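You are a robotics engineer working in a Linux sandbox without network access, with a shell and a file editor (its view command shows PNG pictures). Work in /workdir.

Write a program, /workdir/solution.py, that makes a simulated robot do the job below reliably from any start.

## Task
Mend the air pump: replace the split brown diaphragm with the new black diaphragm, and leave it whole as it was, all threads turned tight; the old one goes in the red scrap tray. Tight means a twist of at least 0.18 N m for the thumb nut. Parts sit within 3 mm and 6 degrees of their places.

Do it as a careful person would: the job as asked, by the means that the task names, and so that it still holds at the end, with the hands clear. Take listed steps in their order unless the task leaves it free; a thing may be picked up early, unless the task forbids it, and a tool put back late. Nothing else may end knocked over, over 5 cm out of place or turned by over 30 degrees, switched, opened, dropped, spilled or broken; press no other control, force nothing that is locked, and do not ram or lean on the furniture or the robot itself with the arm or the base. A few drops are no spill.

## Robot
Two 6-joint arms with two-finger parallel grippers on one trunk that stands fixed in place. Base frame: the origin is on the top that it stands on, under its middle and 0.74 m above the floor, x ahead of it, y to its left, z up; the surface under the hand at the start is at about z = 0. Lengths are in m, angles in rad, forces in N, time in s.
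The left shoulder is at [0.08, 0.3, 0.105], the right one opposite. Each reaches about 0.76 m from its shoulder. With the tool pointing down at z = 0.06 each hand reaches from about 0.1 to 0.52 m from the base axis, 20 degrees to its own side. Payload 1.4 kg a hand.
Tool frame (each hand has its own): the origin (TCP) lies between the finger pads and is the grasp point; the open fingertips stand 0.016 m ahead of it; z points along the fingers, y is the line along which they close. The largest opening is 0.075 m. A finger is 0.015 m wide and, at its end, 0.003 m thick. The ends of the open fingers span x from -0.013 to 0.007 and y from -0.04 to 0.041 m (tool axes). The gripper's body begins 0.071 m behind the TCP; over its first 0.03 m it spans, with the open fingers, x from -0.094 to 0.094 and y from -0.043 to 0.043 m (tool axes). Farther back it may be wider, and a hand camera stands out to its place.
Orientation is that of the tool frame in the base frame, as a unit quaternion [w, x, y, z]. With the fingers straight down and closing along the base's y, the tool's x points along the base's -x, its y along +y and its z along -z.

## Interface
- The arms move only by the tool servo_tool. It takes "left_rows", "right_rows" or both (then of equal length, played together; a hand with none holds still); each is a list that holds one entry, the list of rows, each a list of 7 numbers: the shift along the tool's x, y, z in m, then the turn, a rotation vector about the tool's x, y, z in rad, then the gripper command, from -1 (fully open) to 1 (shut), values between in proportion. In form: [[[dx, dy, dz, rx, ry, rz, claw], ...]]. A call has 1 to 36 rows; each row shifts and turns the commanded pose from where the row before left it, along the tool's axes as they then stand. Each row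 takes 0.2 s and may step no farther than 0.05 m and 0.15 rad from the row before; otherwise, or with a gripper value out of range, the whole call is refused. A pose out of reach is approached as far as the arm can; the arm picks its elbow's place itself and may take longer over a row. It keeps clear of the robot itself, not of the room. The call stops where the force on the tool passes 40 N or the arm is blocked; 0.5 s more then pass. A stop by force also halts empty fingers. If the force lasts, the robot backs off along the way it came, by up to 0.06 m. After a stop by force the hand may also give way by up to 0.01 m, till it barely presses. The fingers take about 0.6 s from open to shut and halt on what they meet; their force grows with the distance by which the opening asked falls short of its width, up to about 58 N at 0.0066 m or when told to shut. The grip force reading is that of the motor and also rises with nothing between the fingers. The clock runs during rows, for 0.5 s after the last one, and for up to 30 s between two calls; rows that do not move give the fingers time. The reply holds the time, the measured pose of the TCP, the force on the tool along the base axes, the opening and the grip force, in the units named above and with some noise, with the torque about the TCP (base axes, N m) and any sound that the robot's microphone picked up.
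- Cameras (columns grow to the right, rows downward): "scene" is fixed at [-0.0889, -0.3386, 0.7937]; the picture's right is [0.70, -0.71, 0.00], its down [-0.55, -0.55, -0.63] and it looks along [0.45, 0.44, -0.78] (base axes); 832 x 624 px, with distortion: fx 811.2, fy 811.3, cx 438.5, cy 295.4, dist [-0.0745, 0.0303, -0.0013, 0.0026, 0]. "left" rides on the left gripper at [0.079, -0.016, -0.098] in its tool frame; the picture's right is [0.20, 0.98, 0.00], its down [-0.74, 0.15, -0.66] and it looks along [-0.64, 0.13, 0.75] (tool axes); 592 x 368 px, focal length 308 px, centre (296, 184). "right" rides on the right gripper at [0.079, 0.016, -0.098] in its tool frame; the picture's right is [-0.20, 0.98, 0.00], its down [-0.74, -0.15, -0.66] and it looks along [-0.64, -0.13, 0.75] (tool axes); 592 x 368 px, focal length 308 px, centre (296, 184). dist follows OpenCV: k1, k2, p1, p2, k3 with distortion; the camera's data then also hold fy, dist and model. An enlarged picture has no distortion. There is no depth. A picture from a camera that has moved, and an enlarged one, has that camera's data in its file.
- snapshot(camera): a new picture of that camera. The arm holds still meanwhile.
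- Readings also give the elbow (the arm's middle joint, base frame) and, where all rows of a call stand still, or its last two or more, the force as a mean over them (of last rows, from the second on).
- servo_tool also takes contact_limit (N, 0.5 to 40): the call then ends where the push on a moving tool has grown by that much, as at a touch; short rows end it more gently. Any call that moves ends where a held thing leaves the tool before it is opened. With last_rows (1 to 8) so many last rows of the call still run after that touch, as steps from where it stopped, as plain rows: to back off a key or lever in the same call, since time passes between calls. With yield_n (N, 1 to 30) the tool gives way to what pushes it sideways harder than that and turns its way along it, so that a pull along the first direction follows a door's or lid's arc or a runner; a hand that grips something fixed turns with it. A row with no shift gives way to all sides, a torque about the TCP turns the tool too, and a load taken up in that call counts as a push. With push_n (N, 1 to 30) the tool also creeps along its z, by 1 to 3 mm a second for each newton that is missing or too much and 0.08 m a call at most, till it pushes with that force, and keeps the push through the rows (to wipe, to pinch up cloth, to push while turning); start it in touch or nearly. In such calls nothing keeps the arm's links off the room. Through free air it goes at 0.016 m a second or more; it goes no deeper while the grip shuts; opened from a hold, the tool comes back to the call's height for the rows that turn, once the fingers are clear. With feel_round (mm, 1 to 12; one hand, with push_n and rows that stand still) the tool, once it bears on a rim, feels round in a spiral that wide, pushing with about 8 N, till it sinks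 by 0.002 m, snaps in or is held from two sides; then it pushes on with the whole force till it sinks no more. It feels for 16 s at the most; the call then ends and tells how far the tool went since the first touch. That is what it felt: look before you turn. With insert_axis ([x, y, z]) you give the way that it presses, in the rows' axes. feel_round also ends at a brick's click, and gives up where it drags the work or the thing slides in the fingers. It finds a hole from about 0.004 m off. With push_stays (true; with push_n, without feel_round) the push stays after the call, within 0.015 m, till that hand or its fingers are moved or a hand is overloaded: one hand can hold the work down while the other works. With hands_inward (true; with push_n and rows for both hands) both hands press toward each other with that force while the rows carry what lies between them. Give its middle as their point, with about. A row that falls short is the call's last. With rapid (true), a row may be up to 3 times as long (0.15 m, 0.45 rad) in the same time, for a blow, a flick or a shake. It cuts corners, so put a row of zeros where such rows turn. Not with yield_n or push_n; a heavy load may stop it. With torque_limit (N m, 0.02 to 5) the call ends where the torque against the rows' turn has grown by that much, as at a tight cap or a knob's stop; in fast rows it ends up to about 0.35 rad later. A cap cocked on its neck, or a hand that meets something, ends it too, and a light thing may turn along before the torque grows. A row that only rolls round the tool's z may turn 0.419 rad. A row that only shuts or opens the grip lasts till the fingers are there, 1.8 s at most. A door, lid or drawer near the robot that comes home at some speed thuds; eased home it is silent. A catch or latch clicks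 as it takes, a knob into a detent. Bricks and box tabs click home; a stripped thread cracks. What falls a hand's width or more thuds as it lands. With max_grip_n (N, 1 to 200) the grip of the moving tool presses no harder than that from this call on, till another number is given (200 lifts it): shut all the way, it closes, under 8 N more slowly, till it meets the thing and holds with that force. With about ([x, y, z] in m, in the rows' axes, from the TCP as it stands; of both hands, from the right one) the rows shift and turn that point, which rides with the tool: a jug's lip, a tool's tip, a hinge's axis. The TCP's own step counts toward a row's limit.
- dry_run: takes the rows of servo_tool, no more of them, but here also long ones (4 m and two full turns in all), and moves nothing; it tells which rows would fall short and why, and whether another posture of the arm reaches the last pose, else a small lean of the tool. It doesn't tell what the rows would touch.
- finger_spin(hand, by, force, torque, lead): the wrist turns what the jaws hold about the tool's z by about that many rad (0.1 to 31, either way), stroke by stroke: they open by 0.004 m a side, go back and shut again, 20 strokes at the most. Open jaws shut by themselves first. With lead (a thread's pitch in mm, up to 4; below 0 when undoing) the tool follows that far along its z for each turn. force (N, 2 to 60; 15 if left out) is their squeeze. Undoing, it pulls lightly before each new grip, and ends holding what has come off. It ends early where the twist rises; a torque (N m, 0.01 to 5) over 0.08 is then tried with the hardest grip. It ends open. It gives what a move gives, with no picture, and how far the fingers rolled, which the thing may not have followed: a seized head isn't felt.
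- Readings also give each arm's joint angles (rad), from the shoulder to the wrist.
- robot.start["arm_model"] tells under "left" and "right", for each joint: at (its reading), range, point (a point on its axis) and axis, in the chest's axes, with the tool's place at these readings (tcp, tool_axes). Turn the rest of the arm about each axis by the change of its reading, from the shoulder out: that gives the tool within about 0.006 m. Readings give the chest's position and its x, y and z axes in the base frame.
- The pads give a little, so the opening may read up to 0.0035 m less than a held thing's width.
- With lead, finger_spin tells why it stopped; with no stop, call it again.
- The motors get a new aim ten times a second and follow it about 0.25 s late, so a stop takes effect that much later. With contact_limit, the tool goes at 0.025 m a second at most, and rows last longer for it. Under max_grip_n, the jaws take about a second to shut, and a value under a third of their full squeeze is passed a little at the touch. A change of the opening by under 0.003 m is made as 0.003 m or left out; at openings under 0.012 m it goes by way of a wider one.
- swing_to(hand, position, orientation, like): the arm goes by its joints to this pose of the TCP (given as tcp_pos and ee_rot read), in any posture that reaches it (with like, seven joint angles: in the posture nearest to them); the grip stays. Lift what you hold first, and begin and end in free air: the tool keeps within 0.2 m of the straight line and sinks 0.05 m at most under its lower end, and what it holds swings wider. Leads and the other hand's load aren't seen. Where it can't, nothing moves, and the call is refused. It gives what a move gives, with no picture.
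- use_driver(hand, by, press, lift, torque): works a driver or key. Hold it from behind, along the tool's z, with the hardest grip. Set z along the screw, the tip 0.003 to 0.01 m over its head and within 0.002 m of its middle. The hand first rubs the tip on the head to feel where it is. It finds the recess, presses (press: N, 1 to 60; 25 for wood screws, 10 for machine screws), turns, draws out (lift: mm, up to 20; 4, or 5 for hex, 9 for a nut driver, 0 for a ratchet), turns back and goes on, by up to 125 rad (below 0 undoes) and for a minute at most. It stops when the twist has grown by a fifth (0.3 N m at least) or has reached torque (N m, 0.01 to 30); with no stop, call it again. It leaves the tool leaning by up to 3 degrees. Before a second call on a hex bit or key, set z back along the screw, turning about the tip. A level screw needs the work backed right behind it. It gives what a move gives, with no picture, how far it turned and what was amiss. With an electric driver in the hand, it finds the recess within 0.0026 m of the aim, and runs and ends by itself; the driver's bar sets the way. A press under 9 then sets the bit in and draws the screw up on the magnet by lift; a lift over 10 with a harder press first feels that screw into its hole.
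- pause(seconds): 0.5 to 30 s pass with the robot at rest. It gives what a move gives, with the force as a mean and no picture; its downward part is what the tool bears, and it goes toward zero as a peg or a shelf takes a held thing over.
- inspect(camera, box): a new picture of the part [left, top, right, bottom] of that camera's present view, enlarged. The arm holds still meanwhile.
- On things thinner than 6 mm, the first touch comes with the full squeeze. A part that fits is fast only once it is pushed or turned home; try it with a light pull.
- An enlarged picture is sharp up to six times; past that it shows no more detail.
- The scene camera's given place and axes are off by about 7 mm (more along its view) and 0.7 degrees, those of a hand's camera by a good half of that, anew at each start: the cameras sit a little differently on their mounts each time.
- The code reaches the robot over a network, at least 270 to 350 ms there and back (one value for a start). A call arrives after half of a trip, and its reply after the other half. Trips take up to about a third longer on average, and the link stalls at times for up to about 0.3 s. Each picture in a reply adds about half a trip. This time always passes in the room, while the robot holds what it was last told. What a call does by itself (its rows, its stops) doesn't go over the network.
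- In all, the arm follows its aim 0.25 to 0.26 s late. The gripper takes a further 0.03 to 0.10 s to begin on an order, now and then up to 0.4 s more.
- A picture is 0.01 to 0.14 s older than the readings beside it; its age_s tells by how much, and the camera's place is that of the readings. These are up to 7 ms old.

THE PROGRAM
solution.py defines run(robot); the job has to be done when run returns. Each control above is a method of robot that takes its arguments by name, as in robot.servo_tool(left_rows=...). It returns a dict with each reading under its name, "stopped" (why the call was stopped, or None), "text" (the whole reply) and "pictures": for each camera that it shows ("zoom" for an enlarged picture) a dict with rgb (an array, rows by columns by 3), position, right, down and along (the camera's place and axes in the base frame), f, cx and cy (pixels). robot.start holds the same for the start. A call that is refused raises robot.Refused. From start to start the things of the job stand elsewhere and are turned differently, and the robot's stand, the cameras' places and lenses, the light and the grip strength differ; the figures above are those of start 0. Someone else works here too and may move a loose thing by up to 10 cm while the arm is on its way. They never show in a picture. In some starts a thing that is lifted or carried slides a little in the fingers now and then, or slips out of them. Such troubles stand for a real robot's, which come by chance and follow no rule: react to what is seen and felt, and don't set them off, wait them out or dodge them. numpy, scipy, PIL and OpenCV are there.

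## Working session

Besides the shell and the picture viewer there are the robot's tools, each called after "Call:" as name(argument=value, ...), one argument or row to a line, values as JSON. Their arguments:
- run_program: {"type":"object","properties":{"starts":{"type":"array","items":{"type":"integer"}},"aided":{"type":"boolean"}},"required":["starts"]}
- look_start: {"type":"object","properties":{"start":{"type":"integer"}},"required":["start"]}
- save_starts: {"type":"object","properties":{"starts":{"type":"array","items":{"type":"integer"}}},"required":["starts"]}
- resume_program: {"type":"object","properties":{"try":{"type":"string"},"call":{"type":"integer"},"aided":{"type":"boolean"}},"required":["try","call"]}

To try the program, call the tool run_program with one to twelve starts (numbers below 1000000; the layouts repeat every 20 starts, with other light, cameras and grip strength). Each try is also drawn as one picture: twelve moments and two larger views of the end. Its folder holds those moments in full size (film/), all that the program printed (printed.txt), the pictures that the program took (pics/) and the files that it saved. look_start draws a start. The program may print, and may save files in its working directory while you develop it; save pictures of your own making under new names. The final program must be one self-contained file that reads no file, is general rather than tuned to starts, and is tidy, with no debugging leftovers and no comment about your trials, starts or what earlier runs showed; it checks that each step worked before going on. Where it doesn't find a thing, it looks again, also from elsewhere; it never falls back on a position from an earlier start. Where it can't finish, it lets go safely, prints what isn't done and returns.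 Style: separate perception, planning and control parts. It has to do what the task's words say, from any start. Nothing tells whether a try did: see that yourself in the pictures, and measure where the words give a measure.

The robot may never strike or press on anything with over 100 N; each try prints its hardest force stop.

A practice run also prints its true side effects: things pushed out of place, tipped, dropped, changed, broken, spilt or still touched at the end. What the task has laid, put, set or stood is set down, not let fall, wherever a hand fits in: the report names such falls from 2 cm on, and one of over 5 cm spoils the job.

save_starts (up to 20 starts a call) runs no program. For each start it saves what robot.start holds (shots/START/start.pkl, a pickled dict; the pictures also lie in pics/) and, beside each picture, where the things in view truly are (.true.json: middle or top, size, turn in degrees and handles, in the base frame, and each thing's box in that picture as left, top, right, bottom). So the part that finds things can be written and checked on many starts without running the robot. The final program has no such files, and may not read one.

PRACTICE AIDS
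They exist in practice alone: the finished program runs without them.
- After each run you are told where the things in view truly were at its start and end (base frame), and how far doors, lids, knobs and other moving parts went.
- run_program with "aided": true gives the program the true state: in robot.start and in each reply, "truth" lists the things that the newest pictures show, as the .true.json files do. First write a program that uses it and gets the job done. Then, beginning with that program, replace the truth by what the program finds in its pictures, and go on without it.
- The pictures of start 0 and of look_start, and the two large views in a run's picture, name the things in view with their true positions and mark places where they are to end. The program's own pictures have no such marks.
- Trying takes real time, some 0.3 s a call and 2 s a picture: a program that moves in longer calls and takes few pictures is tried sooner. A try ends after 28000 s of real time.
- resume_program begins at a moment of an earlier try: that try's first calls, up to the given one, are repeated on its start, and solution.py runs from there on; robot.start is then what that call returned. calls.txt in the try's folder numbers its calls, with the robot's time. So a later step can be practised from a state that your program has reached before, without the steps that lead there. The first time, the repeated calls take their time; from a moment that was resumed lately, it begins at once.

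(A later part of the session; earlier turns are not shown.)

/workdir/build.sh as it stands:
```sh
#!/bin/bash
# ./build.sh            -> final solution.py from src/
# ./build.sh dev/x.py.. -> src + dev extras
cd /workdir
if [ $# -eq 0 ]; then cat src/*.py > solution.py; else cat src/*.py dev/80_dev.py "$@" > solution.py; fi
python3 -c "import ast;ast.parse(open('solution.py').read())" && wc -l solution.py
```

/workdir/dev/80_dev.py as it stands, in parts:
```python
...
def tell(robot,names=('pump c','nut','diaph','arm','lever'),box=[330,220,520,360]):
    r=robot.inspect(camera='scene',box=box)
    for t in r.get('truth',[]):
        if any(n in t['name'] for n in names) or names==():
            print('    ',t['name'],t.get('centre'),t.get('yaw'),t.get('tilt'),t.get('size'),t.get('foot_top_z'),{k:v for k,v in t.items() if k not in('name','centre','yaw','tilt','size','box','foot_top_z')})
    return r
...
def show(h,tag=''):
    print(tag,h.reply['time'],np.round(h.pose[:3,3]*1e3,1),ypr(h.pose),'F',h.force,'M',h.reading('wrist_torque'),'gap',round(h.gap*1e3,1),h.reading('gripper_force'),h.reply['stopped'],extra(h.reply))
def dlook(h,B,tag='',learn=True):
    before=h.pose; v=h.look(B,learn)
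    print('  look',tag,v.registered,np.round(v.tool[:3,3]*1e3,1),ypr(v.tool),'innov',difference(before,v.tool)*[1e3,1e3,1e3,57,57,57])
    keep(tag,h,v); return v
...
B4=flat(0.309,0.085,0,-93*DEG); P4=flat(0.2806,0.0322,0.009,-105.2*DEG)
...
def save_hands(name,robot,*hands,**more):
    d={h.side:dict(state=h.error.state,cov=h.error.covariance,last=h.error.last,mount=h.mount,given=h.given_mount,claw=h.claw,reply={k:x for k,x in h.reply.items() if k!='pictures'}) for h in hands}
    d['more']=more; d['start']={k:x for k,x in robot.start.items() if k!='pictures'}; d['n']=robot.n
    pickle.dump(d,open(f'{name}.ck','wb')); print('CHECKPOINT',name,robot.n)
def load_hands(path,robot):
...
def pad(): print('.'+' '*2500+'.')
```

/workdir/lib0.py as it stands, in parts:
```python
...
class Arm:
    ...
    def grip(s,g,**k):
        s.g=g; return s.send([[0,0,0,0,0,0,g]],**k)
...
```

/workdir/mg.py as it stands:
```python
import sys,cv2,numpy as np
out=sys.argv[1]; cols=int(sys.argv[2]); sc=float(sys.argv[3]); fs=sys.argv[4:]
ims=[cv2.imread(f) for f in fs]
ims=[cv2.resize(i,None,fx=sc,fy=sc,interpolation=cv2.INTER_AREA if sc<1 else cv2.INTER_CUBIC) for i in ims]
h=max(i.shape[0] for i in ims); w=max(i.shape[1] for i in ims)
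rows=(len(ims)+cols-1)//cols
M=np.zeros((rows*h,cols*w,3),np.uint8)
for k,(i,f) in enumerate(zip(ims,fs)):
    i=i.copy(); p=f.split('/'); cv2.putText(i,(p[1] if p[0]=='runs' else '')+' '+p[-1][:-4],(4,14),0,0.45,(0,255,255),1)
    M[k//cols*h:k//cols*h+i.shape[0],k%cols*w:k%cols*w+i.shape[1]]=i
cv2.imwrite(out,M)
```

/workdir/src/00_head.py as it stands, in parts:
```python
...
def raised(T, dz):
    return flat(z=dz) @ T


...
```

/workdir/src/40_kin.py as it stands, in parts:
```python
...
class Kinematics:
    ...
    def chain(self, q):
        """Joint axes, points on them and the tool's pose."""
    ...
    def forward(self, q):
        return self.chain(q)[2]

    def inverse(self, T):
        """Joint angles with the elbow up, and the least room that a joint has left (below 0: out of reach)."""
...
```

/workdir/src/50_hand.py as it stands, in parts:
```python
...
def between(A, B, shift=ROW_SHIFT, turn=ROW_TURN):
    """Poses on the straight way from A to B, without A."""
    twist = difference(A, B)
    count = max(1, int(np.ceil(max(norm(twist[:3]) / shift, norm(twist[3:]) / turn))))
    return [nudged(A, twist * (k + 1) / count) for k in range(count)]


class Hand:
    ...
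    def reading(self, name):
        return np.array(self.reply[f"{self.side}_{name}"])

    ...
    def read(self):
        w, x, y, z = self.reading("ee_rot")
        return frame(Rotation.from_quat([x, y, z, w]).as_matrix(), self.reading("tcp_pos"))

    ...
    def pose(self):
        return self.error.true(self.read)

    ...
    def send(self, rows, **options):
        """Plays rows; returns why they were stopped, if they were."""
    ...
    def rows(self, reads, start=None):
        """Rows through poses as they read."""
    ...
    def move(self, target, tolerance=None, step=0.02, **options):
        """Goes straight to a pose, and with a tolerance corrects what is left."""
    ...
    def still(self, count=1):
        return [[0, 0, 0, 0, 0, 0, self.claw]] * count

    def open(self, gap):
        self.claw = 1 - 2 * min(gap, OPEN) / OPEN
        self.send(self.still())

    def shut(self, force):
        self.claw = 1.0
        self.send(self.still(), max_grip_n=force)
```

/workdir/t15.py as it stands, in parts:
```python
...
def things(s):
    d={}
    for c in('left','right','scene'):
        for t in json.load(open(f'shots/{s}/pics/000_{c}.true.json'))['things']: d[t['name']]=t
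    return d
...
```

```bash
cd /workdir; cut -c1-260 runs/018_start4/printed.txt | grep -v '^\.' | sed 's/\[0.156, 0.056, 0.067\]//; s/\[0.028, 0.028, 0.026\]//; s/{}//' | head -50; sed -n 290,312p runs/018_start4/calls.txt
```

```text
up 539.2 [283.1  43.6  51.6] [-98.8   0.1  -0.4] F [-2.   3.  -0.1] M [-0.03 -0.05  0.03] gap 26.7 37.7 None []
up 540.4 [283.2  43.6  51.7] [-98.8   0.1  -0.4] F [-0.7  2.  -1.5] M [-0.01 -0.04  0.08] gap 26.7 37.7 None []
up 541.5 [283.1  43.7  51.7] [-98.8   0.1  -0.4] F [-0.5  1.4 -1.2] M [ 0.04 -0.01  0.05] gap 26.7 37.6 None []
up 542.6 [283.3  43.9  51.9] [-98.7   0.1  -0.5] F [ 0.4 -0.6 -2.1] M [-0.06 -0.25  0.01] gap 26.7 37.4 None []
up 543.8 [282.7  43.9  51.9] [-98.7   0.2  -0.6] F [-2.4  3.1 -0.3] M [-0.04 -0.01  0.03] gap 26.7 37.6 None ['heard: pop']
  look old held True [284.6  43.2 124.4] [-98.9   0.1  -0.3] innov [ 1.22  0.25 -0.06  0.04 -0.29 -0.  ]
off 556.3 [275.3  78.6  42. ] [ 79.2 -16.6 -55.7] F [-2.6  0.   3.6] M [-0.03 -0.13 -0.01] gap 0.0 42.9 None []
away 557.9 [313.4  48.6  45.4] [ 70.2 -17.8 -44.7] F [ 0.2 -4.5 -0.1] M [0.08 0.   0.08] gap 0.0 43.4 stopped in row 4 (right hand): the force on the tool passed its limit at 84 N (the readings are from after the stop); the commanded pose is now the measured o
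room 0.19769660404632491 0.5667415930291144
  look tray True [284.1 161.  132.3] [-39.9  -3.6   3. ] innov [-1.53  2.53  0.01  0.54  0.01  0.3 ]
  look tray low True [284.1 161.  132.3] [-39.9  -3.7   3.1] innov [-0.2   0.62 -0.15  0.1   0.01 -0.02]
down 601.0 [284.  160.2 132.5] [-40.2  -3.6   3.1] F [1.6 4.5 1.8] M [-0.08 -0.08  0.03] gap 26.7 37.0 None ['stops so far: 1, the hardest at 84 N']
  look dropped True [288.4 169.2 133.2] [-39.9  -3.2   5.9] innov [-0.06  1.42 -0.65  0.19 -0.2   0.  ]
     split brown diaphragm [0.328, 0.175, 0.019] -107.0 132  [-0.003, 0.041] 
  look boss-15 True [292.7 177.7 135.6] [-39.4  -3.3   7.9] innov [ 0.2   0.91  0.06  0.21 -0.13  0.03]
  look boss-105 True [292.7 177.7 135.6] [-39.5  -3.3   8. ] innov [ 0.06  0.33 -0.17  0.2   0.01 -0.05]
  look boss45 True [292.7 177.7 135.6] [-39.5  -3.3   8. ] innov [ 0.07  0.29 -0.18  0.2   0.01  0.08]
  look new True [291.  178.8 135.1] [-39.6  -3.4   8.1] innov [-1.69 -3.58 -0.99 -1.02  0.39 -0.08]
  look new mid True [284.6 179.4 127.4] [-42.9  -3.9   6.6] innov [0.46 0.02 0.61 0.02 0.05 0.1 ]
  look new low True [284.5 179.4 127.4] [-42.9  -3.9   6.6] innov [ 0.13  0.5   0.35  0.1  -0.01 -0.05]
at 628.7 [284.3 179.  127.1] [-43.   -3.9   6.5] F [ 2.5 -0.1  1.2] M [0.02 0.08 0.11] gap 44.0 0.1 None ['left hand out of reach, approached as far as the arm can: row 1 (row 1: the arm would meet the other arm; short by 0.03 m and 0.122 rad)', 'hardest press
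shut 631.4 [282.  180.4 126.4] [-43.2  -3.7   6.6] F [ 0.3 -0.5  0. ] M [-0.01 -0.03  0.03] gap 0.0 35.9 None ['the right forearm leant on something, up to 7 N', 'hardest press of base, trunk or arm so far: 37 N', 'stops so far: 2, the hardest at 84 N']
  look new gripped True [281.8 180.5 126.6] [-43.4  -3.6   6.7] innov [-0.26  0.19  0.21  0.13  0.02 -0.11]
  look new held True [281.8 180.6 126.7] [-43.4  -3.6   6.6] innov [-0.26  0.2   0.23  0.12  0.04 -0.11]
     new black diaphragm [0.194, 0.234, 0.022] -74.0 0  [0.009, 0.035] 
  look over boss True [291.9 148.3 138. ] [-75.6   8.9   8.1] innov [ 0.83  4.09  0.26  0.95 -0.61  0.06]
  look near boss True [291.7 148.3 138. ] [-75.6   8.9   8.1] innov [ 0.4   0.88 -0.19  0.04 -0.1  -0.02]
CHECKPOINT new 359
290 535.6 s inspect
291 536.2 s snapshot
292 538.1 s servo_tool
293 539.2 s servo_tool
294 540.4 s servo_tool
295 541.5 s servo_tool
296 542.6 s servo_tool
297 543.8 s servo_tool
298 547.8 s servo_tool
299 548.2 s snapshot
300 548.9 s inspect
301 551.9 s servo_tool
302 556.3 s servo_tool
303 557.9 s servo_tool
304 559.7 s servo_tool
305 560.1 s snapshot
306 561.5 s servo_tool
307 562.6 s servo_tool
308 563.7 s servo_tool
309 564.7 s servo_tool
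310 565.1 s snapshot
311 573.7 s servo_tool
312 581.7 s servo_tool
```

View /workdir/runs/018_start4/film.png

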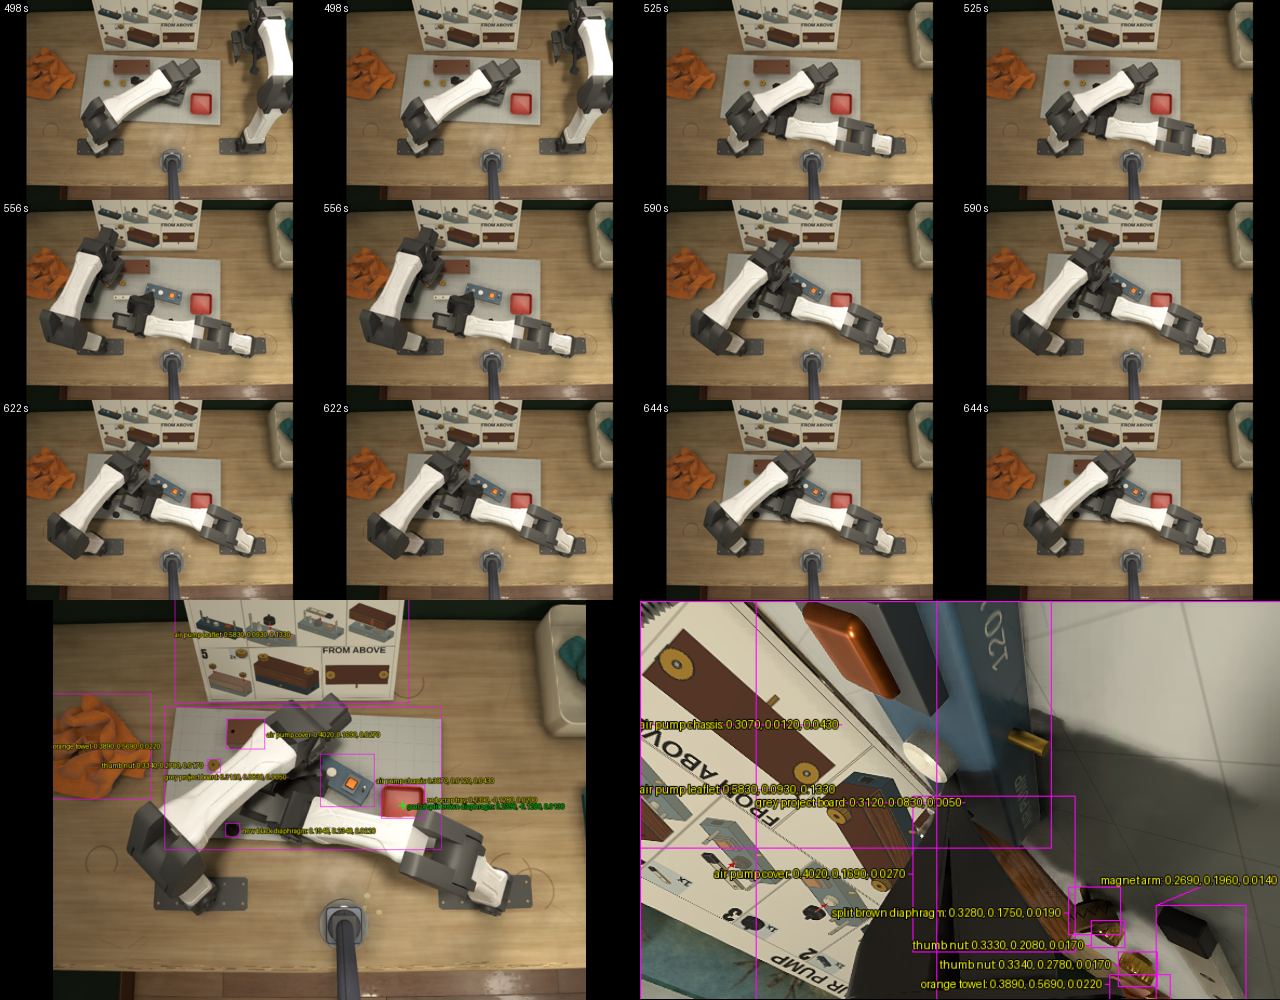

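```bash
cd /workdir
cut -c1-200 runs/014_start4/printed.txt | grep -v '^\.' | sed 's/\[0.156, 0.056, 0.067\]//; s/\[0.028, 0.028, 0.026\]//; s/{}//' | tail -36; grep -o "away.*" runs/018_start4/printed.txt | head -1
```

```text
  look old45 True [283.9  41.3 102.8] [45.   0.1 -0.1] innov [-1.09 -1.08 -0.19  0.08 -0.04 -0.18]
  look pre True [285.7  45.6  89.8] [-105.3    0.5    0.1] innov [ 1.25  1.32 -0.11  0.17 -0.22  0.08]
  look old low True [285.3  44.5  50.2] [-105.8    0.4    0.3] innov [ 1.26  0.92 -0.28 -0.01 -0.26  0.05]
at 525.9 [284.5  43.2  50.7] [-105.6    0.1    0.2] F [-0.7  0.4 -0.6] M [ 0.    0.06 -0.01] gap 44.0 0.0 None []
shut 527.6 [283.   44.1  50.5] [-105.5    0.1   -0.3] F [-0.4  2.  -0.2] M [-0.09  0.06 -0.05] gap 27.0 38.1 None []
CHECKPOINT grip 280
up 528.9 [283.   44.2  50.6] [-105.5    0.1   -0.3] F [-2.   3.7 -2. ] M [-0.01  0.   -0.07] gap 27.0 37.2 None []
     air pump chassis [0.281, 0.032, 0.043] -106.0 0  [0.009, 0.076] 
     split brown diaphragm [0.285, 0.044, 0.044] -106.0 0  [0.031, 0.057] 
up 530.7 [282.9  44.4  50.7] [-105.5    0.1   -0.3] F [-1.8  3.7 -1.8] M [-0.04 -0.01 -0.02] gap 27.0 38.1 None []
     air pump chassis [0.281, 0.032, 0.043] -106.0 0  [0.009, 0.076] 
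     split brown diaphragm [0.285, 0.044, 0.044] -106.0 0  [0.031, 0.057] 
up 532.6 [282.9  44.3  51. ] [-105.5    0.3   -0.6] F [-0.9  2.6 -3.3] M [ 0.01 -0.03 -0.02] gap 27.0 37.8 None []
     air pump chassis [0.281, 0.032, 0.043] -106.0 0  [0.009, 0.076] 
     split brown diaphragm [0.285, 0.044, 0.044] -106.0 0  [0.031, 0.057] 
up 534.3 [283.1  44.7  51.2] [-105.4    0.3   -0.6] F [ 0.3  0.2 -4.5] M [ 0.   -0.07 -0.01] gap 27.0 37.6 None []
     air pump chassis [0.281, 0.032, 0.043] -106.0 0  [0.009, 0.076] 
     split brown diaphragm [0.285, 0.044, 0.044] -106.0 0  [0.031, 0.057] 
up 536.2 [282.7  44.7  51.4] [-105.4    0.4   -0.7] F [-1.1  2.5 -5.5] M [ 0.1  -0.05  0.01] gap 27.0 37.9 None []
     air pump chassis [0.281, 0.032, 0.043] -106.0 1  [0.009, 0.077] 
     split brown diaphragm [0.284, 0.044, 0.045] -106.0 1  [0.031, 0.058] 
up 537.9 [282.6  44.7  53.9] [-105.4    0.3   -0.8] F [-0.9  1.8 -6.5] M [ 0.13 -0.08  0.01] gap 27.0 37.5 None []
     air pump chassis [0.281, 0.032, 0.045] -106.0 1  [0.011, 0.079] 
     split brown diaphragm [0.284, 0.044, 0.047] -106.0 1  [0.034, 0.06] 
up 539.7 [282.8  44.4  54.9] [-105.5    0.5   -1. ] F [-1.3  2.5 -5.8] M [ 0.13 -0.09  0.  ] gap 27.0 37.8 None []
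     air pump chassis [0.281, 0.032, 0.046] -106.0 1  [0.012, 0.081] 
     split brown diaphragm [0.285, 0.044, 0.048] -106.0 1  [0.035, 0.061] 
up 541.5 [282.8  44.3  54.9] [-105.5    0.6   -1.1] F [-1.7  2.1 -5.6] M [ 0.15 -0.1   0.  ] gap 27.0 37.2 None []
     air pump chassis [0.281, 0.032, 0.046] -106.0 1  [0.011, 0.081] 
     split brown diaphragm [0.285, 0.044, 0.048] -106.0 1  [0.034, 0.061] 
up 543.3 [282.6  44.1  56.7] [-105.5    0.7   -1.1] F [-1.   0.9 -6.5] M [ 0.16 -0.07  0.02] gap 27.0 37.3 None []
     air pump chassis [0.281, 0.032, 0.048] -106.0 1  [0.013, 0.083] 
     split brown diaphragm [0.285, 0.043, 0.05] -106.0 1  [0.036, 0.063] 
up 545.2 [282.7  44.   58.3] [-105.5    0.7   -1.2] F [-1.1  1.9 -7.8] M [ 0.14 -0.07 -0.01] gap 27.0 37.8 None []
     air pump chassis [0.281, 0.032, 0.049] -106.0 1  [0.014, 0.084] 
     split brown diaphragm [0.285, 0.043, 0.051] -106.0 1  [0.038, 0.065] 
away 557.9 [313.4  48.6  45.4] [ 70.2 -17.8 -44.7] F [ 0.2 -4.5 -0.1] M [0.08 0.   0.08] gap 0.0 43.4 stopped in row 4 (right hand): the force on the tool passed its limit at 84 N (the readings are from after the stop); the commanded pose is now the measured one ['stops so far: 1, the hardest at 84 N', 'stopped in row 4 (right hand): the force on the tool passed its limit at 84 N (the readings are from after the stop); the commanded pose is now the measured one']
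```

```bash
cd /workdir; cat > dev/e9.py <<'EOF'
def run(robot):
    robot,(L,),_=load_hands('/workdir/runs/014_start4/grip.ck',robot); B=B4
    def go(rows,tag,**o):
        L.send(rows,**o); show(L,tag); tell(robot,('chassis','split'))
        return 'pop' in L.reply['text']
    z=[0,0,0,0,0,0,1]
    if go([[0,0,-.001,0,0,0,1]]*7,'up7'): return pad()
    if go([z]*36,'wait'): return pad()
    for k,name in((5,'twist'),(3,'tiltx'),(4,'tilty')):
        a=list(z); a[k]=.02; b=list(z); b[k]=-.02
        if go([a]*8,name+'+'): return pad()
        if go([b]*16,name+'-'): return pad()
        if go([a]*8,name+'0'): return pad()
    if go([[0,0,-.001,0,0,0,1]]*15,'up22'): return pad()
    if go([z]*36,'wait'): return pad()
    if go([z]*36,'wait'): return pad()
    pad()
EOF
./build.sh dev/e9.py
```

```text
830 solution.py
```

Call:
resume_program(
  try="014_start4",
  call=280,
  aided=true,
)

```text
start 4: the program ran to its end; ended at 593 s after 28 calls; force stops 0; side effects: ap old is still touched; picture: runs/019_start4/film.png
truly, at the start (base frame, m): air pump chassis middle [0.281, 0.032, 0.043], turned -105.0 degrees; air pump cover middle [0.281, 0.032, 0.049], turned -105.0 degrees; new black diaphragm middle [0.191, 0.235, 0.022], turned -74.0 degrees; thumb nut middle [0.298, 0.095, 0.075], turned -105.0 degrees; thumb nut middle [0.264, -0.032, 0.075], turned -105.0 degrees; scrap top [0.238, -0.127, 0.013], turned -93.0 degrees; grey project board middle [0.309, 0.085, 0.005], turned -93.0 degrees; red scrap tray middle [0.238, -0.127, 0.02], turned -93.0 degrees; air pump leaflet middle [0.583, 0.093, 0.133], turned -90.0 degrees; orange towel middle [0.389, 0.569, 0.022], its own corners [[0.479, 0.58, 0.003], [0.396, 0.669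, 0.003], [0.305, 0.68, 0.022], [0.308, 0.441, 0.005]], 30% lying open; cream laundry basket middle [0.54, -0.635, 0.045], turned 90.0 degrees; teal t-shirt middle [0.544, -0.658, 0.046], its own corners (two of the hem, then the upper outer ends) [[0.662, -0.655, 0.007], [0.533, -0.676, 0.005], [0.63, -0.528, 0.006], [0.622, -0.722, 0.005]], the middle of its top edge [0.428, -0.627, 0.007], 13% lying open
truly, at the end (base frame, m): air pump chassis middle [0.28, 0.03, 0.048], turned -105.0 degrees; air pump cover middle [0.401, 0.17, 0.027], turned -90.0 degrees; new black diaphragm middle [0.191, 0.235, 0.022], turned -74.0 degrees; thumb nut middle [0.331, 0.209, 0.017], turned 88.0 degrees; thumb nut middle [0.332, 0.279, 0.017], turned 116.0 degrees; split brown diaphragm middle [0.283, 0.042, 0.051], turned -108.0 degrees; scrap top [0.238, -0.127, 0.013], turned -93.0 degrees; grey project board middle [0.309, 0.084, 0.005], turned -93.0 degrees; red scrap tray middle [0.238, -0.127, 0.02], turned -93.0 degrees; air pump leaflet middle [0.583, 0.093, 0.133], turned -90.0 degrees; cream laundry basket middle [0.54, -0.635, 0.045], turned 90.0 degrees; teal t-shirt middle [0.544, -0.658, 0.046], its own corners (two of the hem, then the upper outer ends) [[0.662, -0.655, 0.007], [0.533, -0.676, 0.005], [0.63, -0.528, 0.006], [0.622, -0.722, 0.005]], the middle of its top edge [0.428, -0.627, 0.007], 13% lying open
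                                                                                                                                                                                                                                                                                                                                                                                                                                                                                                                                                                                                                                                                                                                                                                                                                                                                                                                                                                                                                                                                                                                                                                                                                                                                                                                                                                                                                                                                                                                                                                                                                                                                                                                                                                                                                                                                                                                                                                                                                                                                                                                                                                                                                                                                                                                                                                                                                                                                                                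                                                                                                  .
```

```bash
cd /workdir; cat > pr.sh <<'EOF'
#!/bin/bash
# pr.sh [run-prefix] : print cleaned output of the (latest) run
d=$(ls -d /workdir/runs/${1}* | tail -1); echo $d
cut -c1-${W:-230} $d/printed.txt | grep -v '^\.' | sed 's/\[0.156, 0.056, 0.067\]//; s/\[0.028, 0.028, 0.026\]//; s/{}//; s/None \[\]//; s/   */ /g'
EOF
chmod +x pr.sh; ./pr.sh
```

```text
/workdir/runs/019_start4
up7 529.9 [282.7 44.5 51.3] [-105.5 0.3 -0.6] F [-1.3 2.9 -4.7] M [ 0.02 -0.06 -0.03] gap 27.0 37.6 
 air pump chassis [0.281, 0.032, 0.043] -106.0 0 [0.009, 0.076] 
 split brown diaphragm [0.285, 0.044, 0.044] -106.0 0 [0.031, 0.057] 
wait 538.5 [282.9 44.5 51.1] [-105.4 0.3 -0.6] F [-2.2 1.9 -2.6] M [-0.01 -0.11 -0.05] gap 27.0 37.7 
 air pump chassis [0.281, 0.032, 0.043] -106.0 0 [0.009, 0.076] 
 split brown diaphragm [0.285, 0.044, 0.044] -106.0 0 [0.031, 0.057] 
twist+ 541.5 [283.5 43.6 51.2] [-113.6 0.2 -0.9] F [ 1.3 -0.8 -1.2] M [ 0.02 -0.15 0.12] gap 27.0 37.6 
 air pump chassis [0.282, 0.032, 0.043] -106.0 1 [0.009, 0.077] 
 split brown diaphragm [0.286, 0.044, 0.044] -113.0 1 [0.031, 0.058] 
twist- 546.2 [279. 43.5 51.4] [-97.2 0.7 -1.4] F [-3.6 5.1 -4.4] M [-0.07 0.03 -0.07] gap 27.0 37.5 
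 air pump chassis [0.277, 0.031, 0.043] -101.0 1 [0.009, 0.077] 
 split brown diaphragm [0.279, 0.043, 0.045] -98.0 1 [0.031, 0.058] 
twist0 549.1 [281.5 43.5 51.3] [-104.4 0.1 -1.1] F [ 0.3 -1.3 -0.7] M [ 0.01 -0.13 0.12] gap 27.0 37.7 
 air pump chassis [0.28, 0.031, 0.043] -104.0 1 [0.009, 0.077] 
 split brown diaphragm [0.282, 0.043, 0.045] -105.0 1 [0.031, 0.058] 
tiltx+ 552.2 [286. 43.1 54.5] [-105.4 0.3 -8.3] F [-2.2 2.8 -3. ] M [-0.02 -0.17 -0.07] gap 27.0 37.6 
 air pump chassis [0.284, 0.03, 0.046] -104.0 8 [0.009, 0.083] 
 split brown diaphragm [0.287, 0.042, 0.048] -105.0 8 [0.033, 0.063] 
tiltx- 556.8 [276.9 44.5 53.9] [-105.6 -0.3 6.5] F [ 0.8 -1.5 -0.5] M [0.07 0.24 0.03] gap 27.0 37.6 
 air pump chassis [0.275, 0.032, 0.045] -104.0 6 [0.009, 0.082] 
 split brown diaphragm [0.278, 0.044, 0.047] -106.0 6 [0.032, 0.061] 
tiltx0 559.9 [281.8 43.9 51.2] [-105.5 0.5 -0.9] F [-1.2 3.2 -4.2] M [-0.11 -0.04 0.03] gap 27.0 37.6 
 air pump chassis [0.28, 0.031, 0.043] -104.0 1 [0.009, 0.077] 
 split brown diaphragm [0.282, 0.043, 0.045] -106.0 1 [0.031, 0.058] 
tilty+ 562.8 [280.6 42.4 51.7] [-105.5 8.5 -1.1] F [-1.7 3.6 -2. ] M [-0.14 -0.02 -0.03] gap 27.0 37.9 
 air pump chassis [0.28, 0.031, 0.043] -104.0 1 [0.009, 0.077] 
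 split brown diaphragm [0.283, 0.043, 0.045] -105.0 1 [0.031, 0.058] 
tilty- 567.4 [281.9 44.9 51.1] [-105.3 -7.8 -0.9] F [ 0.9 -1.5 -0.9] M [ 0.13 -0.07 0.03] gap 27.0 37.6 
 air pump chassis [0.28, 0.031, 0.043] -104.0 0 [0.009, 0.076] 
 split brown diaphragm [0.283, 0.043, 0.044] -107.0 0 [0.031, 0.057] 
tilty0 570.4 [280.7 43.6 51.5] [-105.6 -0.2 -1.2] F [-3.3 4.4 -3.4] M [-0.16 0.03 0.01] gap 27.0 37.4 
 air pump chassis [0.28, 0.031, 0.043] -104.0 1 [0.009, 0.077] 
 split brown diaphragm [0.283, 0.043, 0.044] -106.0 1 [0.031, 0.058] 
up22 574.9 [281.1 43.3 58.1] [-105.6 0.1 -1.8] F [-0.6 1.1 -6.5] M [0.08 0.02 0.02] gap 27.0 37.7 
 air pump chassis [0.28, 0.031, 0.049] -104.0 2 [0.013, 0.084] 
 split brown diaphragm [0.283, 0.042, 0.051] -107.0 1 [0.037, 0.064] 
wait 583.8 [281.2 43.1 58.3] [-105.6 0.2 -1.7] F [ 0.4 1. -6.5] M [ 0.09 0.03 -0.01] gap 27.0 38.0 
 air pump chassis [0.28, 0.03, 0.049] -104.0 3 [0.011, 0.086] 
 split brown diaphragm [0.283, 0.042, 0.051] -107.0 3 [0.037, 0.065] 
wait 592.3 [281.3 42.9 58.5] [-105.6 0. -1.7] F [ 0.2 0.6 -7. ] M [ 0.08 0.01 -0.03] gap 27.0 37.9 
 air pump chassis [0.28, 0.03, 0.048] -105.0 4 [0.01, 0.087] 
 split brown diaphragm [0.283, 0.042, 0.051] -108.0 4 [0.037, 0.065] 
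```

```bash
cd /workdir
cat > dev/e10.py <<'EOF'
K=np.array([80,80,80,10,10,10.])
def jac(h):
    q=h.kinematics.inverse(h.read)[0]; axes,points,T=h.kinematics.chain(q)
    return q,np.r_[np.cross(axes,T[:3,3]-points).T,axes.T]
class Spring:
    def __init__(s,h,point=np.zeros(3)):
        s.h=h; s.q,s.J=jac(h); s.cmd=h.kinematics.forward(s.q); s.arm=h.read[:3,:3]@point; h.send(s.h.still(3)); s.t0=s.tau(); s.q0=jac(h)[0]
    def tau(s): return -jac(s.h)[1].T@np.r_[s.h.force,s.h.reading('wrist_torque')]
    def set(s,F,M=(0,0,0),tag=''):
        h=s.h; dq=s.J.T@np.r_[F,np.cross(s.arm,F)+M]/K; new=h.kinematics.forward(s.q+dq)
        h.send(h.rows(between(s.cmd,new,.004,.03),start=s.cmd)+h.still(4)); s.cmd=new; show(h,f'{tag}{np.round(F)}')
        e=dq-(jac(h)[0]-s.q0); print('      dq',np.round(e*1e3),'tau',s.tau()-s.t0,'K',np.round((s.tau()-s.t0)/e))
def run(robot):
    robot,(L,R),_=load_hands('/workdir/runs/017_start4/both.ck',robot); B=B4
    R.reply=L.reply
    R.move(raised(R.pose,-.012),step=.001,contact_limit=2); show(R,'touch')
    S=Spring(R,np.array([0,0,.016]))
    for f in(4,8,12,16,12): S.set(np.array([0,0,-f]),tag='R')
    dlook(R,B,'r4',learn=False); tell(robot,('chassis','split'))
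    L.shut(40); show(L,'shut'); S2=Spring(L)
    for f in(-4,-8,-12,0): S2.set(np.array([0,0,f]),tag='L')
    for f in range(2,16):
        S2.set(np.array([0,0,f]),tag='L'); tell(robot,('chassis','split'))
        if 'pop' in L.reply['text'] or L.pose[2,3]>.056: break
    S.set(np.zeros(3),tag='R')
    save_hands('popped',robot,L,R)
    pad()
EOF
./build.sh dev/e10.py
```

```text
840 solution.py
```

Call:
resume_program(
  try="017_start4",
  call=287,
  aided=true,
)

```text
start 4: the program ran to its end; ended at 586 s after 32 calls; force stops 0; side effects: ap old is still touched; picture: runs/020_start4/film.png
truly, at the start (base frame, m): air pump chassis middle [0.281, 0.032, 0.043], turned -105.0 degrees; air pump cover middle [0.281, 0.032, 0.049], turned -105.0 degrees; new black diaphragm middle [0.191, 0.235, 0.022], turned -74.0 degrees; thumb nut middle [0.298, 0.095, 0.075], turned -105.0 degrees; thumb nut middle [0.264, -0.032, 0.075], turned -105.0 degrees; scrap top [0.238, -0.127, 0.013], turned -93.0 degrees; grey project board middle [0.309, 0.085, 0.005], turned -93.0 degrees; red scrap tray middle [0.238, -0.127, 0.02], turned -93.0 degrees; air pump leaflet middle [0.583, 0.093, 0.133], turned -90.0 degrees; orange towel middle [0.389, 0.569, 0.022], its own corners [[0.479, 0.58, 0.003], [0.396, 0.669, 0.003], [0.305, 0.68, 0.022], [0.308, 0.441, 0.005]], 30% lying open; cream laundry basket middle [0.54, -0.635, 0.045], turned 90.0 degrees; teal t-shirt middle [0.544, -0.658, 0.046], its own corners (two of the hem, then the upper outer ends) [[0.662, -0.655, 0.007], [0.533, -0.676, 0.005], [0.63, -0.528, 0.006], [0.622, -0.722, 0.005]], the middle of its top edge [0.428, -0.627, 0.007], 13% lying open
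truly, at the end (base frame, m): air pump chassis middle [0.281, 0.032, 0.043], turned -106.0 degrees; magnet arm middle [0.269, 0.197, 0.014], turned -90.0 degrees; air pump cover middle [0.401, 0.17, 0.027], turned -90.0 degrees; new black diaphragm middle [0.191, 0.235, 0.022], turned -74.0 degrees; thumb nut middle [0.331, 0.209, 0.017], turned 88.0 degrees; thumb nut middle [0.332, 0.279, 0.017], turned 116.0 degrees; split brown diaphragm middle [0.289, 0.045, 0.061], turned -109.0 degrees; scrap top [0.238, -0.127, 0.013], turned -93.0 degrees; grey project board middle [0.309, 0.084, 0.005], turned -93.0 degrees; red scrap tray middle [0.238, -0.127, 0.02], turned -93.0 degrees; air pump leaflet middle [0.583, 0.093, 0.133], turned -90.0 degrees
                                                                                                                                                                                                                                                                                                                                                                                                                                                                                                                                                                                                                                                                                                                                                                                                                                                                                                                                                                                                                                                                                                                                                                                                                                                                                                                                                                                                                                                                                                                                                                                                                                                                                                  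                                                                                                                                                                                                                                                                                                                                                                                                                                                                                                                                                                                                                                                                                                                                                                                                                                                                                                .
```

```bash
cd /workdir; ./pr.sh
```

```text
/workdir/runs/020_start4
touch 532.1 [259.7 70.4 48.6] [ 77.9 -16.4 -53.4] F [ 0.5 -1.2 -0.8] M [-0.02 0.01 0.01] gap 0.0 43.7 stopped in row 3 (right hand): the force on the tool changed by as much as was asked; the commanded pose now lies on the row
R[ 0 0 -4] 536.3 [256.9 70.3 43. ] [ 77.9 -15.5 -52.4] F [-0.3 -1.6 2.6] M [ 0.03 -0.02 0.01] gap 0.0 43.0 
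 dq [ -2. 8. 16. -7. -37. 11.] tau [ 0.06 0.82 0.19 -0.22 -0.34 0.07] K [-25. 100. 12. 30. 9. 7.]
R[ 0 0 -8] 539.0 [256.4 70.2 41.2] [ 77.9 -15.3 -51.9] F [-0.8 1.2 5.6] M [-0.11 -0.07 -0.01] gap 0.0 43.2 
 dq [ -1. 27. 26. -2. -83. 25.] tau [-0.64 2. 1.53 0.16 -0.59 0.2 ] K [433. 75. 58. -79. 7. 8.]
R[ 0 0 -12] 541.7 [255.8 70.6 40.1] [ 78. -15.2 -51.8] F [0.2 0.1 9.7] M [-0.11 -0.07 0. ] gap 0.0 42.5 
 dq [ -3. 43. 39. 2. -136. 38.] tau [-0.07 3.51 2.24 0. -1.24 0.38] K [23. 82. 57. 0. 9. 10.]
R[ 0 0 -16] 544.3 [255.9 70.3 39.2] [ 77.9 -15.2 -51.6] F [ 0.2 1.1 12.9] M [-0.12 -0.18 0.03] gap 0.0 43.2 
 dq [ -2. 62. 50. 8. -187. 50.] tau [-0.28 4.8 3.28 0.21 -1.68 0.49] K [176. 77. 66. 27. 9. 10.]
R[ 0 0 -12] 546.9 [256.1 70.3 40.4] [ 77.9 -15.3 -51.9] F [ 0.6 -0.1 9.5] M [-0.08 -0.15 -0.01] gap 0.0 43.0 
 dq [ -2. 44. 38. 3. -137. 36.] tau [ 0.13 3.46 2.19 0.02 -1.34 0.36] K [-59. 78. 58. 6. 10. 10.]
 look r4 True [256.2 70.5 42.9] [ 78.1 -15.2 -52.7] innov [ 0.15 0.24 2.53 -0.25 -0.7 -0.01]
 air pump chassis [0.281, 0.032, 0.043] -106.0 0 [0.009, 0.076] 
 split brown diaphragm [0.284, 0.044, 0.044] -106.0 0 [0.031, 0.057] 
shut 549.7 [283.8 44.3 51.9] [-98.7 0.1 -0.4] F [ 1.3 -2.2 0.6] M [-0.01 -0.04 0.04] gap 26.7 37.4 
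L[ 0 0 -4] 553.5 [283.1 43.4 51.4] [-98.7 0.1 -0.4] F [ 1.4 -1.4 5. ] M [ 0.05 -0.02 0.03] gap 26.7 37.5 
 dq [ -1. 16. 10. -13. -11. -3.] tau [-0.12 1.44 1.18 0.02 -0.07 0.01] K [120. 92. 123. -1. 6. -4.]
L[ 0 0 -8] 555.8 [282.8 43.3 51. ] [-98.6 -0.1 -0.4] F [ 0.5 -0.3 8.2] M [-0.01 0.05 0.06] gap 26.7 37.1 
 dq [ -1. 33. 16. -26. -22. -5.] tau [-0.06 2.39 1.43 -0.44 -0.07 -0.07] K [75. 71. 90. 17. 3. 15.]
L[ 0 0 -12] 558.0 [282.9 43.3 51. ] [-98.6 -0.2 -0.5] F [-0.8 0.1 11. ] M [-0.05 -0.15 0. ] gap 26.7 37.1 
 dq [ 0. 49. 27. -42. -33. -4.] tau [-0.36 3.37 1.84 -0.67 -0.15 -0.08] K [-1267. 68. 69. 16. 5. 19.]
L[0 0 0] 561.1 [283.1 43.9 51.9] [-98.4 -0.1 -0.2] F [-1. 0.5 0.1] M [-0.03 -0.07 0.02] gap 26.7 36.8 
 dq [ 0. 5. -6. 7. 2. -5.] tau [-0.29 -0.18 -0.59 -0.39 0.23 -0.09] K [-2728. -36. 107. -59. 131. 17.]
L[0 0 2] 563.2 [282.8 44. 52.1] [-98.4 0.1 -0.3] F [ 0.8 -0.2 -2.6] M [-0.03 -0.04 0.01] gap 26.7 36.8 
 dq [-1. -4. -9. 12. 6. -6.] tau [-0.01 -0.97 -0.69 0.09 0.17 0.01] K [ 14. 236. 78. 7. 26. -1.]
 air pump chassis [0.281, 0.032, 0.043] -106.0 0 [0.009, 0.076] 
 split brown diaphragm [0.284, 0.044, 0.044] -108.0 0 [0.031, 0.057] 
L[0 0 3] 565.6 [283.4 44.6 52.1] [-98.4 0.1 -0.2] F [-1.5 1.4 -3. ] M [-0.02 -0.09 0.02] gap 26.7 36.7 
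 dq [ 1. -7. -12. 17. 9. -4.] tau [-0.21 -1.21 -1.52 -0.51 0.28 -0.12] K [-202. 163. 123. -31. 30. 28.]
 air pump chassis [0.281, 0.032, 0.043] -106.0 0 [0.009, 0.076] 
 split brown diaphragm [0.284, 0.044, 0.044] -108.0 0 [0.031, 0.057] 
L[0 0 4] 568.1 [283. 44.4 52.2] [-98.6 0.2 -0.2] F [-0.8 0. -4.1] M [-0.04 -0.05 0.04] gap 26.7 36.8 
 dq [ -1. -11. -15. 21. 11. -3.] tau [-0.34 -1.49 -1.31 -0.1 0.41 -0.09] K [321. 135. 85. -5. 38. 28.]
 air pump chassis [0.281, 0.032, 0.043] -106.0 0 [0.009, 0.076] 
 split brown diaphragm [0.284, 0.044, 0.044] -108.0 0 [0.031, 0.057] 
L[0 0 5] 570.5 [283.4 44.9 52.3] [-98.5 0.2 -0.3] F [-0.8 1.7 -5.9] M [-0.01 -0.06 0.03] gap 26.7 36.7 
 dq [ 1. -16. -16. 22. 16. -2.] tau [ 0.04 -2.14 -2.09 -0.37 0.27 -0.09] K [ 29. 134. 130. -17. 17. 46.]
 air pump chassis [0.281, 0.032, 0.043] -106.0 0 [0.009, 0.076] 
 split brown diaphragm [0.284, 0.044, 0.044] -108.0 0 [0.031, 0.057] 
L[0 0 6] 573.0 [282.9 44.5 52.4] [-98.6 0.2 -0.2] F [-0.5 0.4 -5.7] M [-0.04 -0.03 0. ] gap 26.7 36.7 
 dq [ -1. -18. -21. 28. 17. -3.] tau [-0.21 -2.01 -1.69 -0.08 0.4 -0.04] K [191. 110. 82. -3. 23. 13.]
 air pump chassis [0.281, 0.032, 0.043] -106.0 0 [0.009, 0.076] 
 split brown diaphragm [0.284, 0.044, 0.044] -108.0 0 [0.031, 0.057] 
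L[0 0 7] 575.4 [283.2 44.8 52.5] [-98.5 0.2 -0.3] F [-0.7 0.3 -7.6] M [ 0. 0.03 -0.03] gap 26.7 36.1 
 dq [ 1. -24. -21. 29. 22. -2.] tau [-0.31 -2.68 -2.16 -0.08 0.51 -0.01] K [-365. 114. 103. -3. 23. 6.]
 air pump chassis [0.281, 0.032, 0.043] -106.0 0 [0.009, 0.076] 
 split brown diaphragm [0.284, 0.044, 0.044] -108.0 0 [0.031, 0.057] 
L[0 0 8] 578.0 [283.1 44.7 52.6] [-98.4 0.2 -0.2] F [-0.9 0.3 -6.8] M [0.02 0.06 0.06] gap 26.4 36.1 
 dq [ -0. -26. -25. 36. 24. -5.] tau [-0.27 -2.47 -2.07 -0.18 0.53 -0.11] K [2754. 94. 83. -5. 23. 24.]
 air pump chassis [0.281, 0.032, 0.043] -106.0 0 [0.009, 0.076] 
 split brown diaphragm [0.284, 0.044, 0.044] -108.0 0 [0.031, 0.057] 
L[0 0 9] 580.4 [287.3 45.1 68.4] [-98.6 0.2 1.6] F [ 0.3 -1.7 -0.4] M [-0.07 0.05 0.02] gap 26.4 36.8 None ['heard: pop']
 dq [-0. -7. 2. 9. 5. -2.] tau [-0.48 -0.27 -0.02 0.19 0.41 -0.02] K [14104. 41. -10. 20. 78. 9.]
 air pump chassis [0.281, 0.032, 0.043] -106.0 0 [0.009, 0.076] 
 split brown diaphragm [0.289, 0.045, 0.061] -109.0 2 [0.047, 0.074] 
R[0. 0. 0.] 585.4 [258.6 70.5 45.7] [ 78.1 -15.9 -53.3] F [-0.2 1.2 -1.4] M [-0.01 0.01 -0.03] gap 0.0 43.0 
 dq [-2. -8. 2. -4. 2. -1.] tau [-0.4 -0.59 -0.03 0.24 0.29 -0.1 ] K [161. 74. -15. -64. 173. 142.]
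CHECKPOINT popped 319
```

```bash
cd /workdir
cat > t17.py <<'EOF'
__name__='x'
exec(open('t15.py').read())
im=np.full((900,1500,3),255,np.uint8)
def px(x,y): return (int(750-y*900),int(760-x*900))
names={}
for s in range(20):
    d=things(s); row=[]
    for n,t in d.items():
        if any(k in n for k in('pump c','nut','diaph','scrap','board','magnet')): continue
        names.setdefault(n,[]).append((s,t.get('centre'),t.get('size'),t.get('foot_top_z')))
for n,v in names.items():
    c=np.array([x[1] for x in v]); print(n,len(v),'x',c[:,0].min(),c[:,0].max(),'|y|',np.abs(c[:,1]).min(),np.abs(c[:,1]).max(),'size',v[0][2],'top',max(x[3][1] for x in v if x[3]) if v[0][3] else None)
for s in range(20):
    d=things(s); f=lambda n:(np.round(d[n]['centre'][:2],3).tolist(),d[n].get('yaw')) if n in d else None
    st=pickle.load(open(f'shots/{s}/start.pkl','rb'))
    print(s,'board',f('grey project board'),'pump',f('air pump chassis'),'new',f('new black diaphragm'),'tray',f('red scrap tray'),'cam',np.round(st['pictures']['scene']['position'],2))
EOF
python3 t17.py; python3 mg.py v/a.png 5 0.385 $(for i in $(seq 0 19); do echo shots/$i/pics/000_scene.png; done)
```

```text
orange towel 20 x 0.389 0.439 |y| 0.269 0.569 size None top None
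air pump leaflet 20 x 0.577 0.645 |y| 0.001 0.185 size [0.42, 0.193, 0.265] top 0.265
cream laundry basket 15 x 0.54 0.59 |y| 0.635 0.685 size [0.36, 0.28, 0.09] top 0.09
teal t-shirt 9 x 0.544 0.544 |y| 0.658 0.658 size None top None
0 board ([0.358, 0.032], -92.0) pump ([0.308, 0.07], -110.0) new ([0.266, 0.217], -105.0) tray ([0.29, -0.181], -92.0) cam [-0.09 -0.34  0.79]
1 board ([0.32, 0.081], -89.0) pump ([0.298, 0.072], -58.0) new ([0.214, 0.23], -55.0) tray ([0.248, -0.079], 4.0) cam [-0.14 -0.76  0.94]
2 board ([0.31, 0.101], -88.0) pump ([0.35, 0.086], -98.0) new ([0.257, 0.3], -3.0) tray ([0.258, -0.116], -88.0) cam [-0.07 -0.49  0.74]
3 board ([0.32, 0.1], -90.0) pump ([0.277, 0.054], -70.0) new ([0.218, 0.329], 43.0) tray ([0.26, -0.115], -90.0) cam [-0.24 -0.59  1.04]
4 board ([0.309, 0.085], -93.0) pump ([0.281, 0.032], -105.0) new ([0.191, 0.235], -74.0) tray ([0.238, -0.127], -93.0) cam [0.08 0.02 1.  ]
5 board ([0.32, 0.1], -90.0) pump ([0.351, 0.107], -33.0) new ([0.163, 0.25], 80.0) tray ([0.26, -0.115], -90.0) cam [-0.29 -0.72  0.92]
6 board ([0.361, 0.041], -91.0) pump ([0.356, 0.062], -89.0) new ([0.209, 0.207], 157.0) tray None cam [ 0.01 -0.51  0.7 ]
7 board ([0.371, 0.024], -91.0) pump ([0.384, 0.034], -84.0) new ([0.254, 0.218], -142.0) tray ([0.298, -0.133], 169.0) cam [ 0.01 -0.53  0.78]
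8 board ([0.355, 0.042], -95.0) pump ([0.382, 0.085], -83.0) new ([0.316, 0.249], 62.0) tray ([0.249, -0.103], 51.0) cam [-0.25 -0.61  1.04]
9 board ([0.365, -0.032], -89.0) pump ([0.386, 0.132], -109.0) new ([0.278, 0.131], -99.0) tray ([0.305, -0.188], 21.0) cam [0.04 0.05 0.98]
10 board ([0.366, 0.053], -88.0) pump ([0.281, 0.063], -94.0) new ([0.365, 0.276], -116.0) tray ([0.312, -0.163], -88.0) cam [-0.12 -0.38  0.74]
11 board ([0.37, -0.115], -89.0) pump ([0.327, -0.166], -62.0) new ([0.19, 0.05], 97.0) tray ([0.315, -0.331], -89.0) cam [-0.01  0.4   0.82]
12 board ([0.354, -0.224], -91.0) pump ([0.357, -0.276], -61.0) new None tray ([0.291, -0.438], -91.0) cam [-0.02 -0.74  0.72]
13 board ([0.31, 0.101], -93.0) pump ([0.232, 0.058], -112.0) new ([0.144, 0.306], -122.0) tray ([0.239, -0.111], -93.0) cam [-0.21 -0.46  0.69]
14 board ([0.308, 0.1], -89.0) pump ([0.281, 0.095], -94.0) new ([0.197, 0.262], 57.0) tray ([0.25, -0.115], -89.0) cam [0.09 0.02 1.02]
15 board ([0.32, 0.1], -90.0) pump ([0.284, 0.029], -108.0) new ([0.274, 0.278], -151.0) tray ([0.26, -0.115], -90.0) cam [-0.1  -0.42  0.76]
16 board ([0.305, 0.074], -91.0) pump ([0.303, 0.057], -136.0) new ([0.237, 0.281], 68.0) tray ([0.243, -0.14], -91.0) cam [-0.08 -0.34  0.83]
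17 board ([0.32, -0.159], -88.0) pump ([0.312, -0.188], -67.0) new ([0.197, 0.061], -8.0) tray ([0.266, -0.376], -88.0) cam [-0.04  0.37  0.86]
18 board ([0.37, 0.051], -90.0) pump ([0.367, 0.12], -91.0) new ([0.292, 0.271], -94.0) tray ([0.257, -0.089], 66.0) cam [-0.16 -0.64  1.02]
19 board ([0.313, -0.199], -88.0) pump ([0.314, -0.209], -32.0) new ([0.25, 0.045], 38.0) tray ([0.261, -0.416], -88.0) cam [-0.06 -0.03  1.  ]
```

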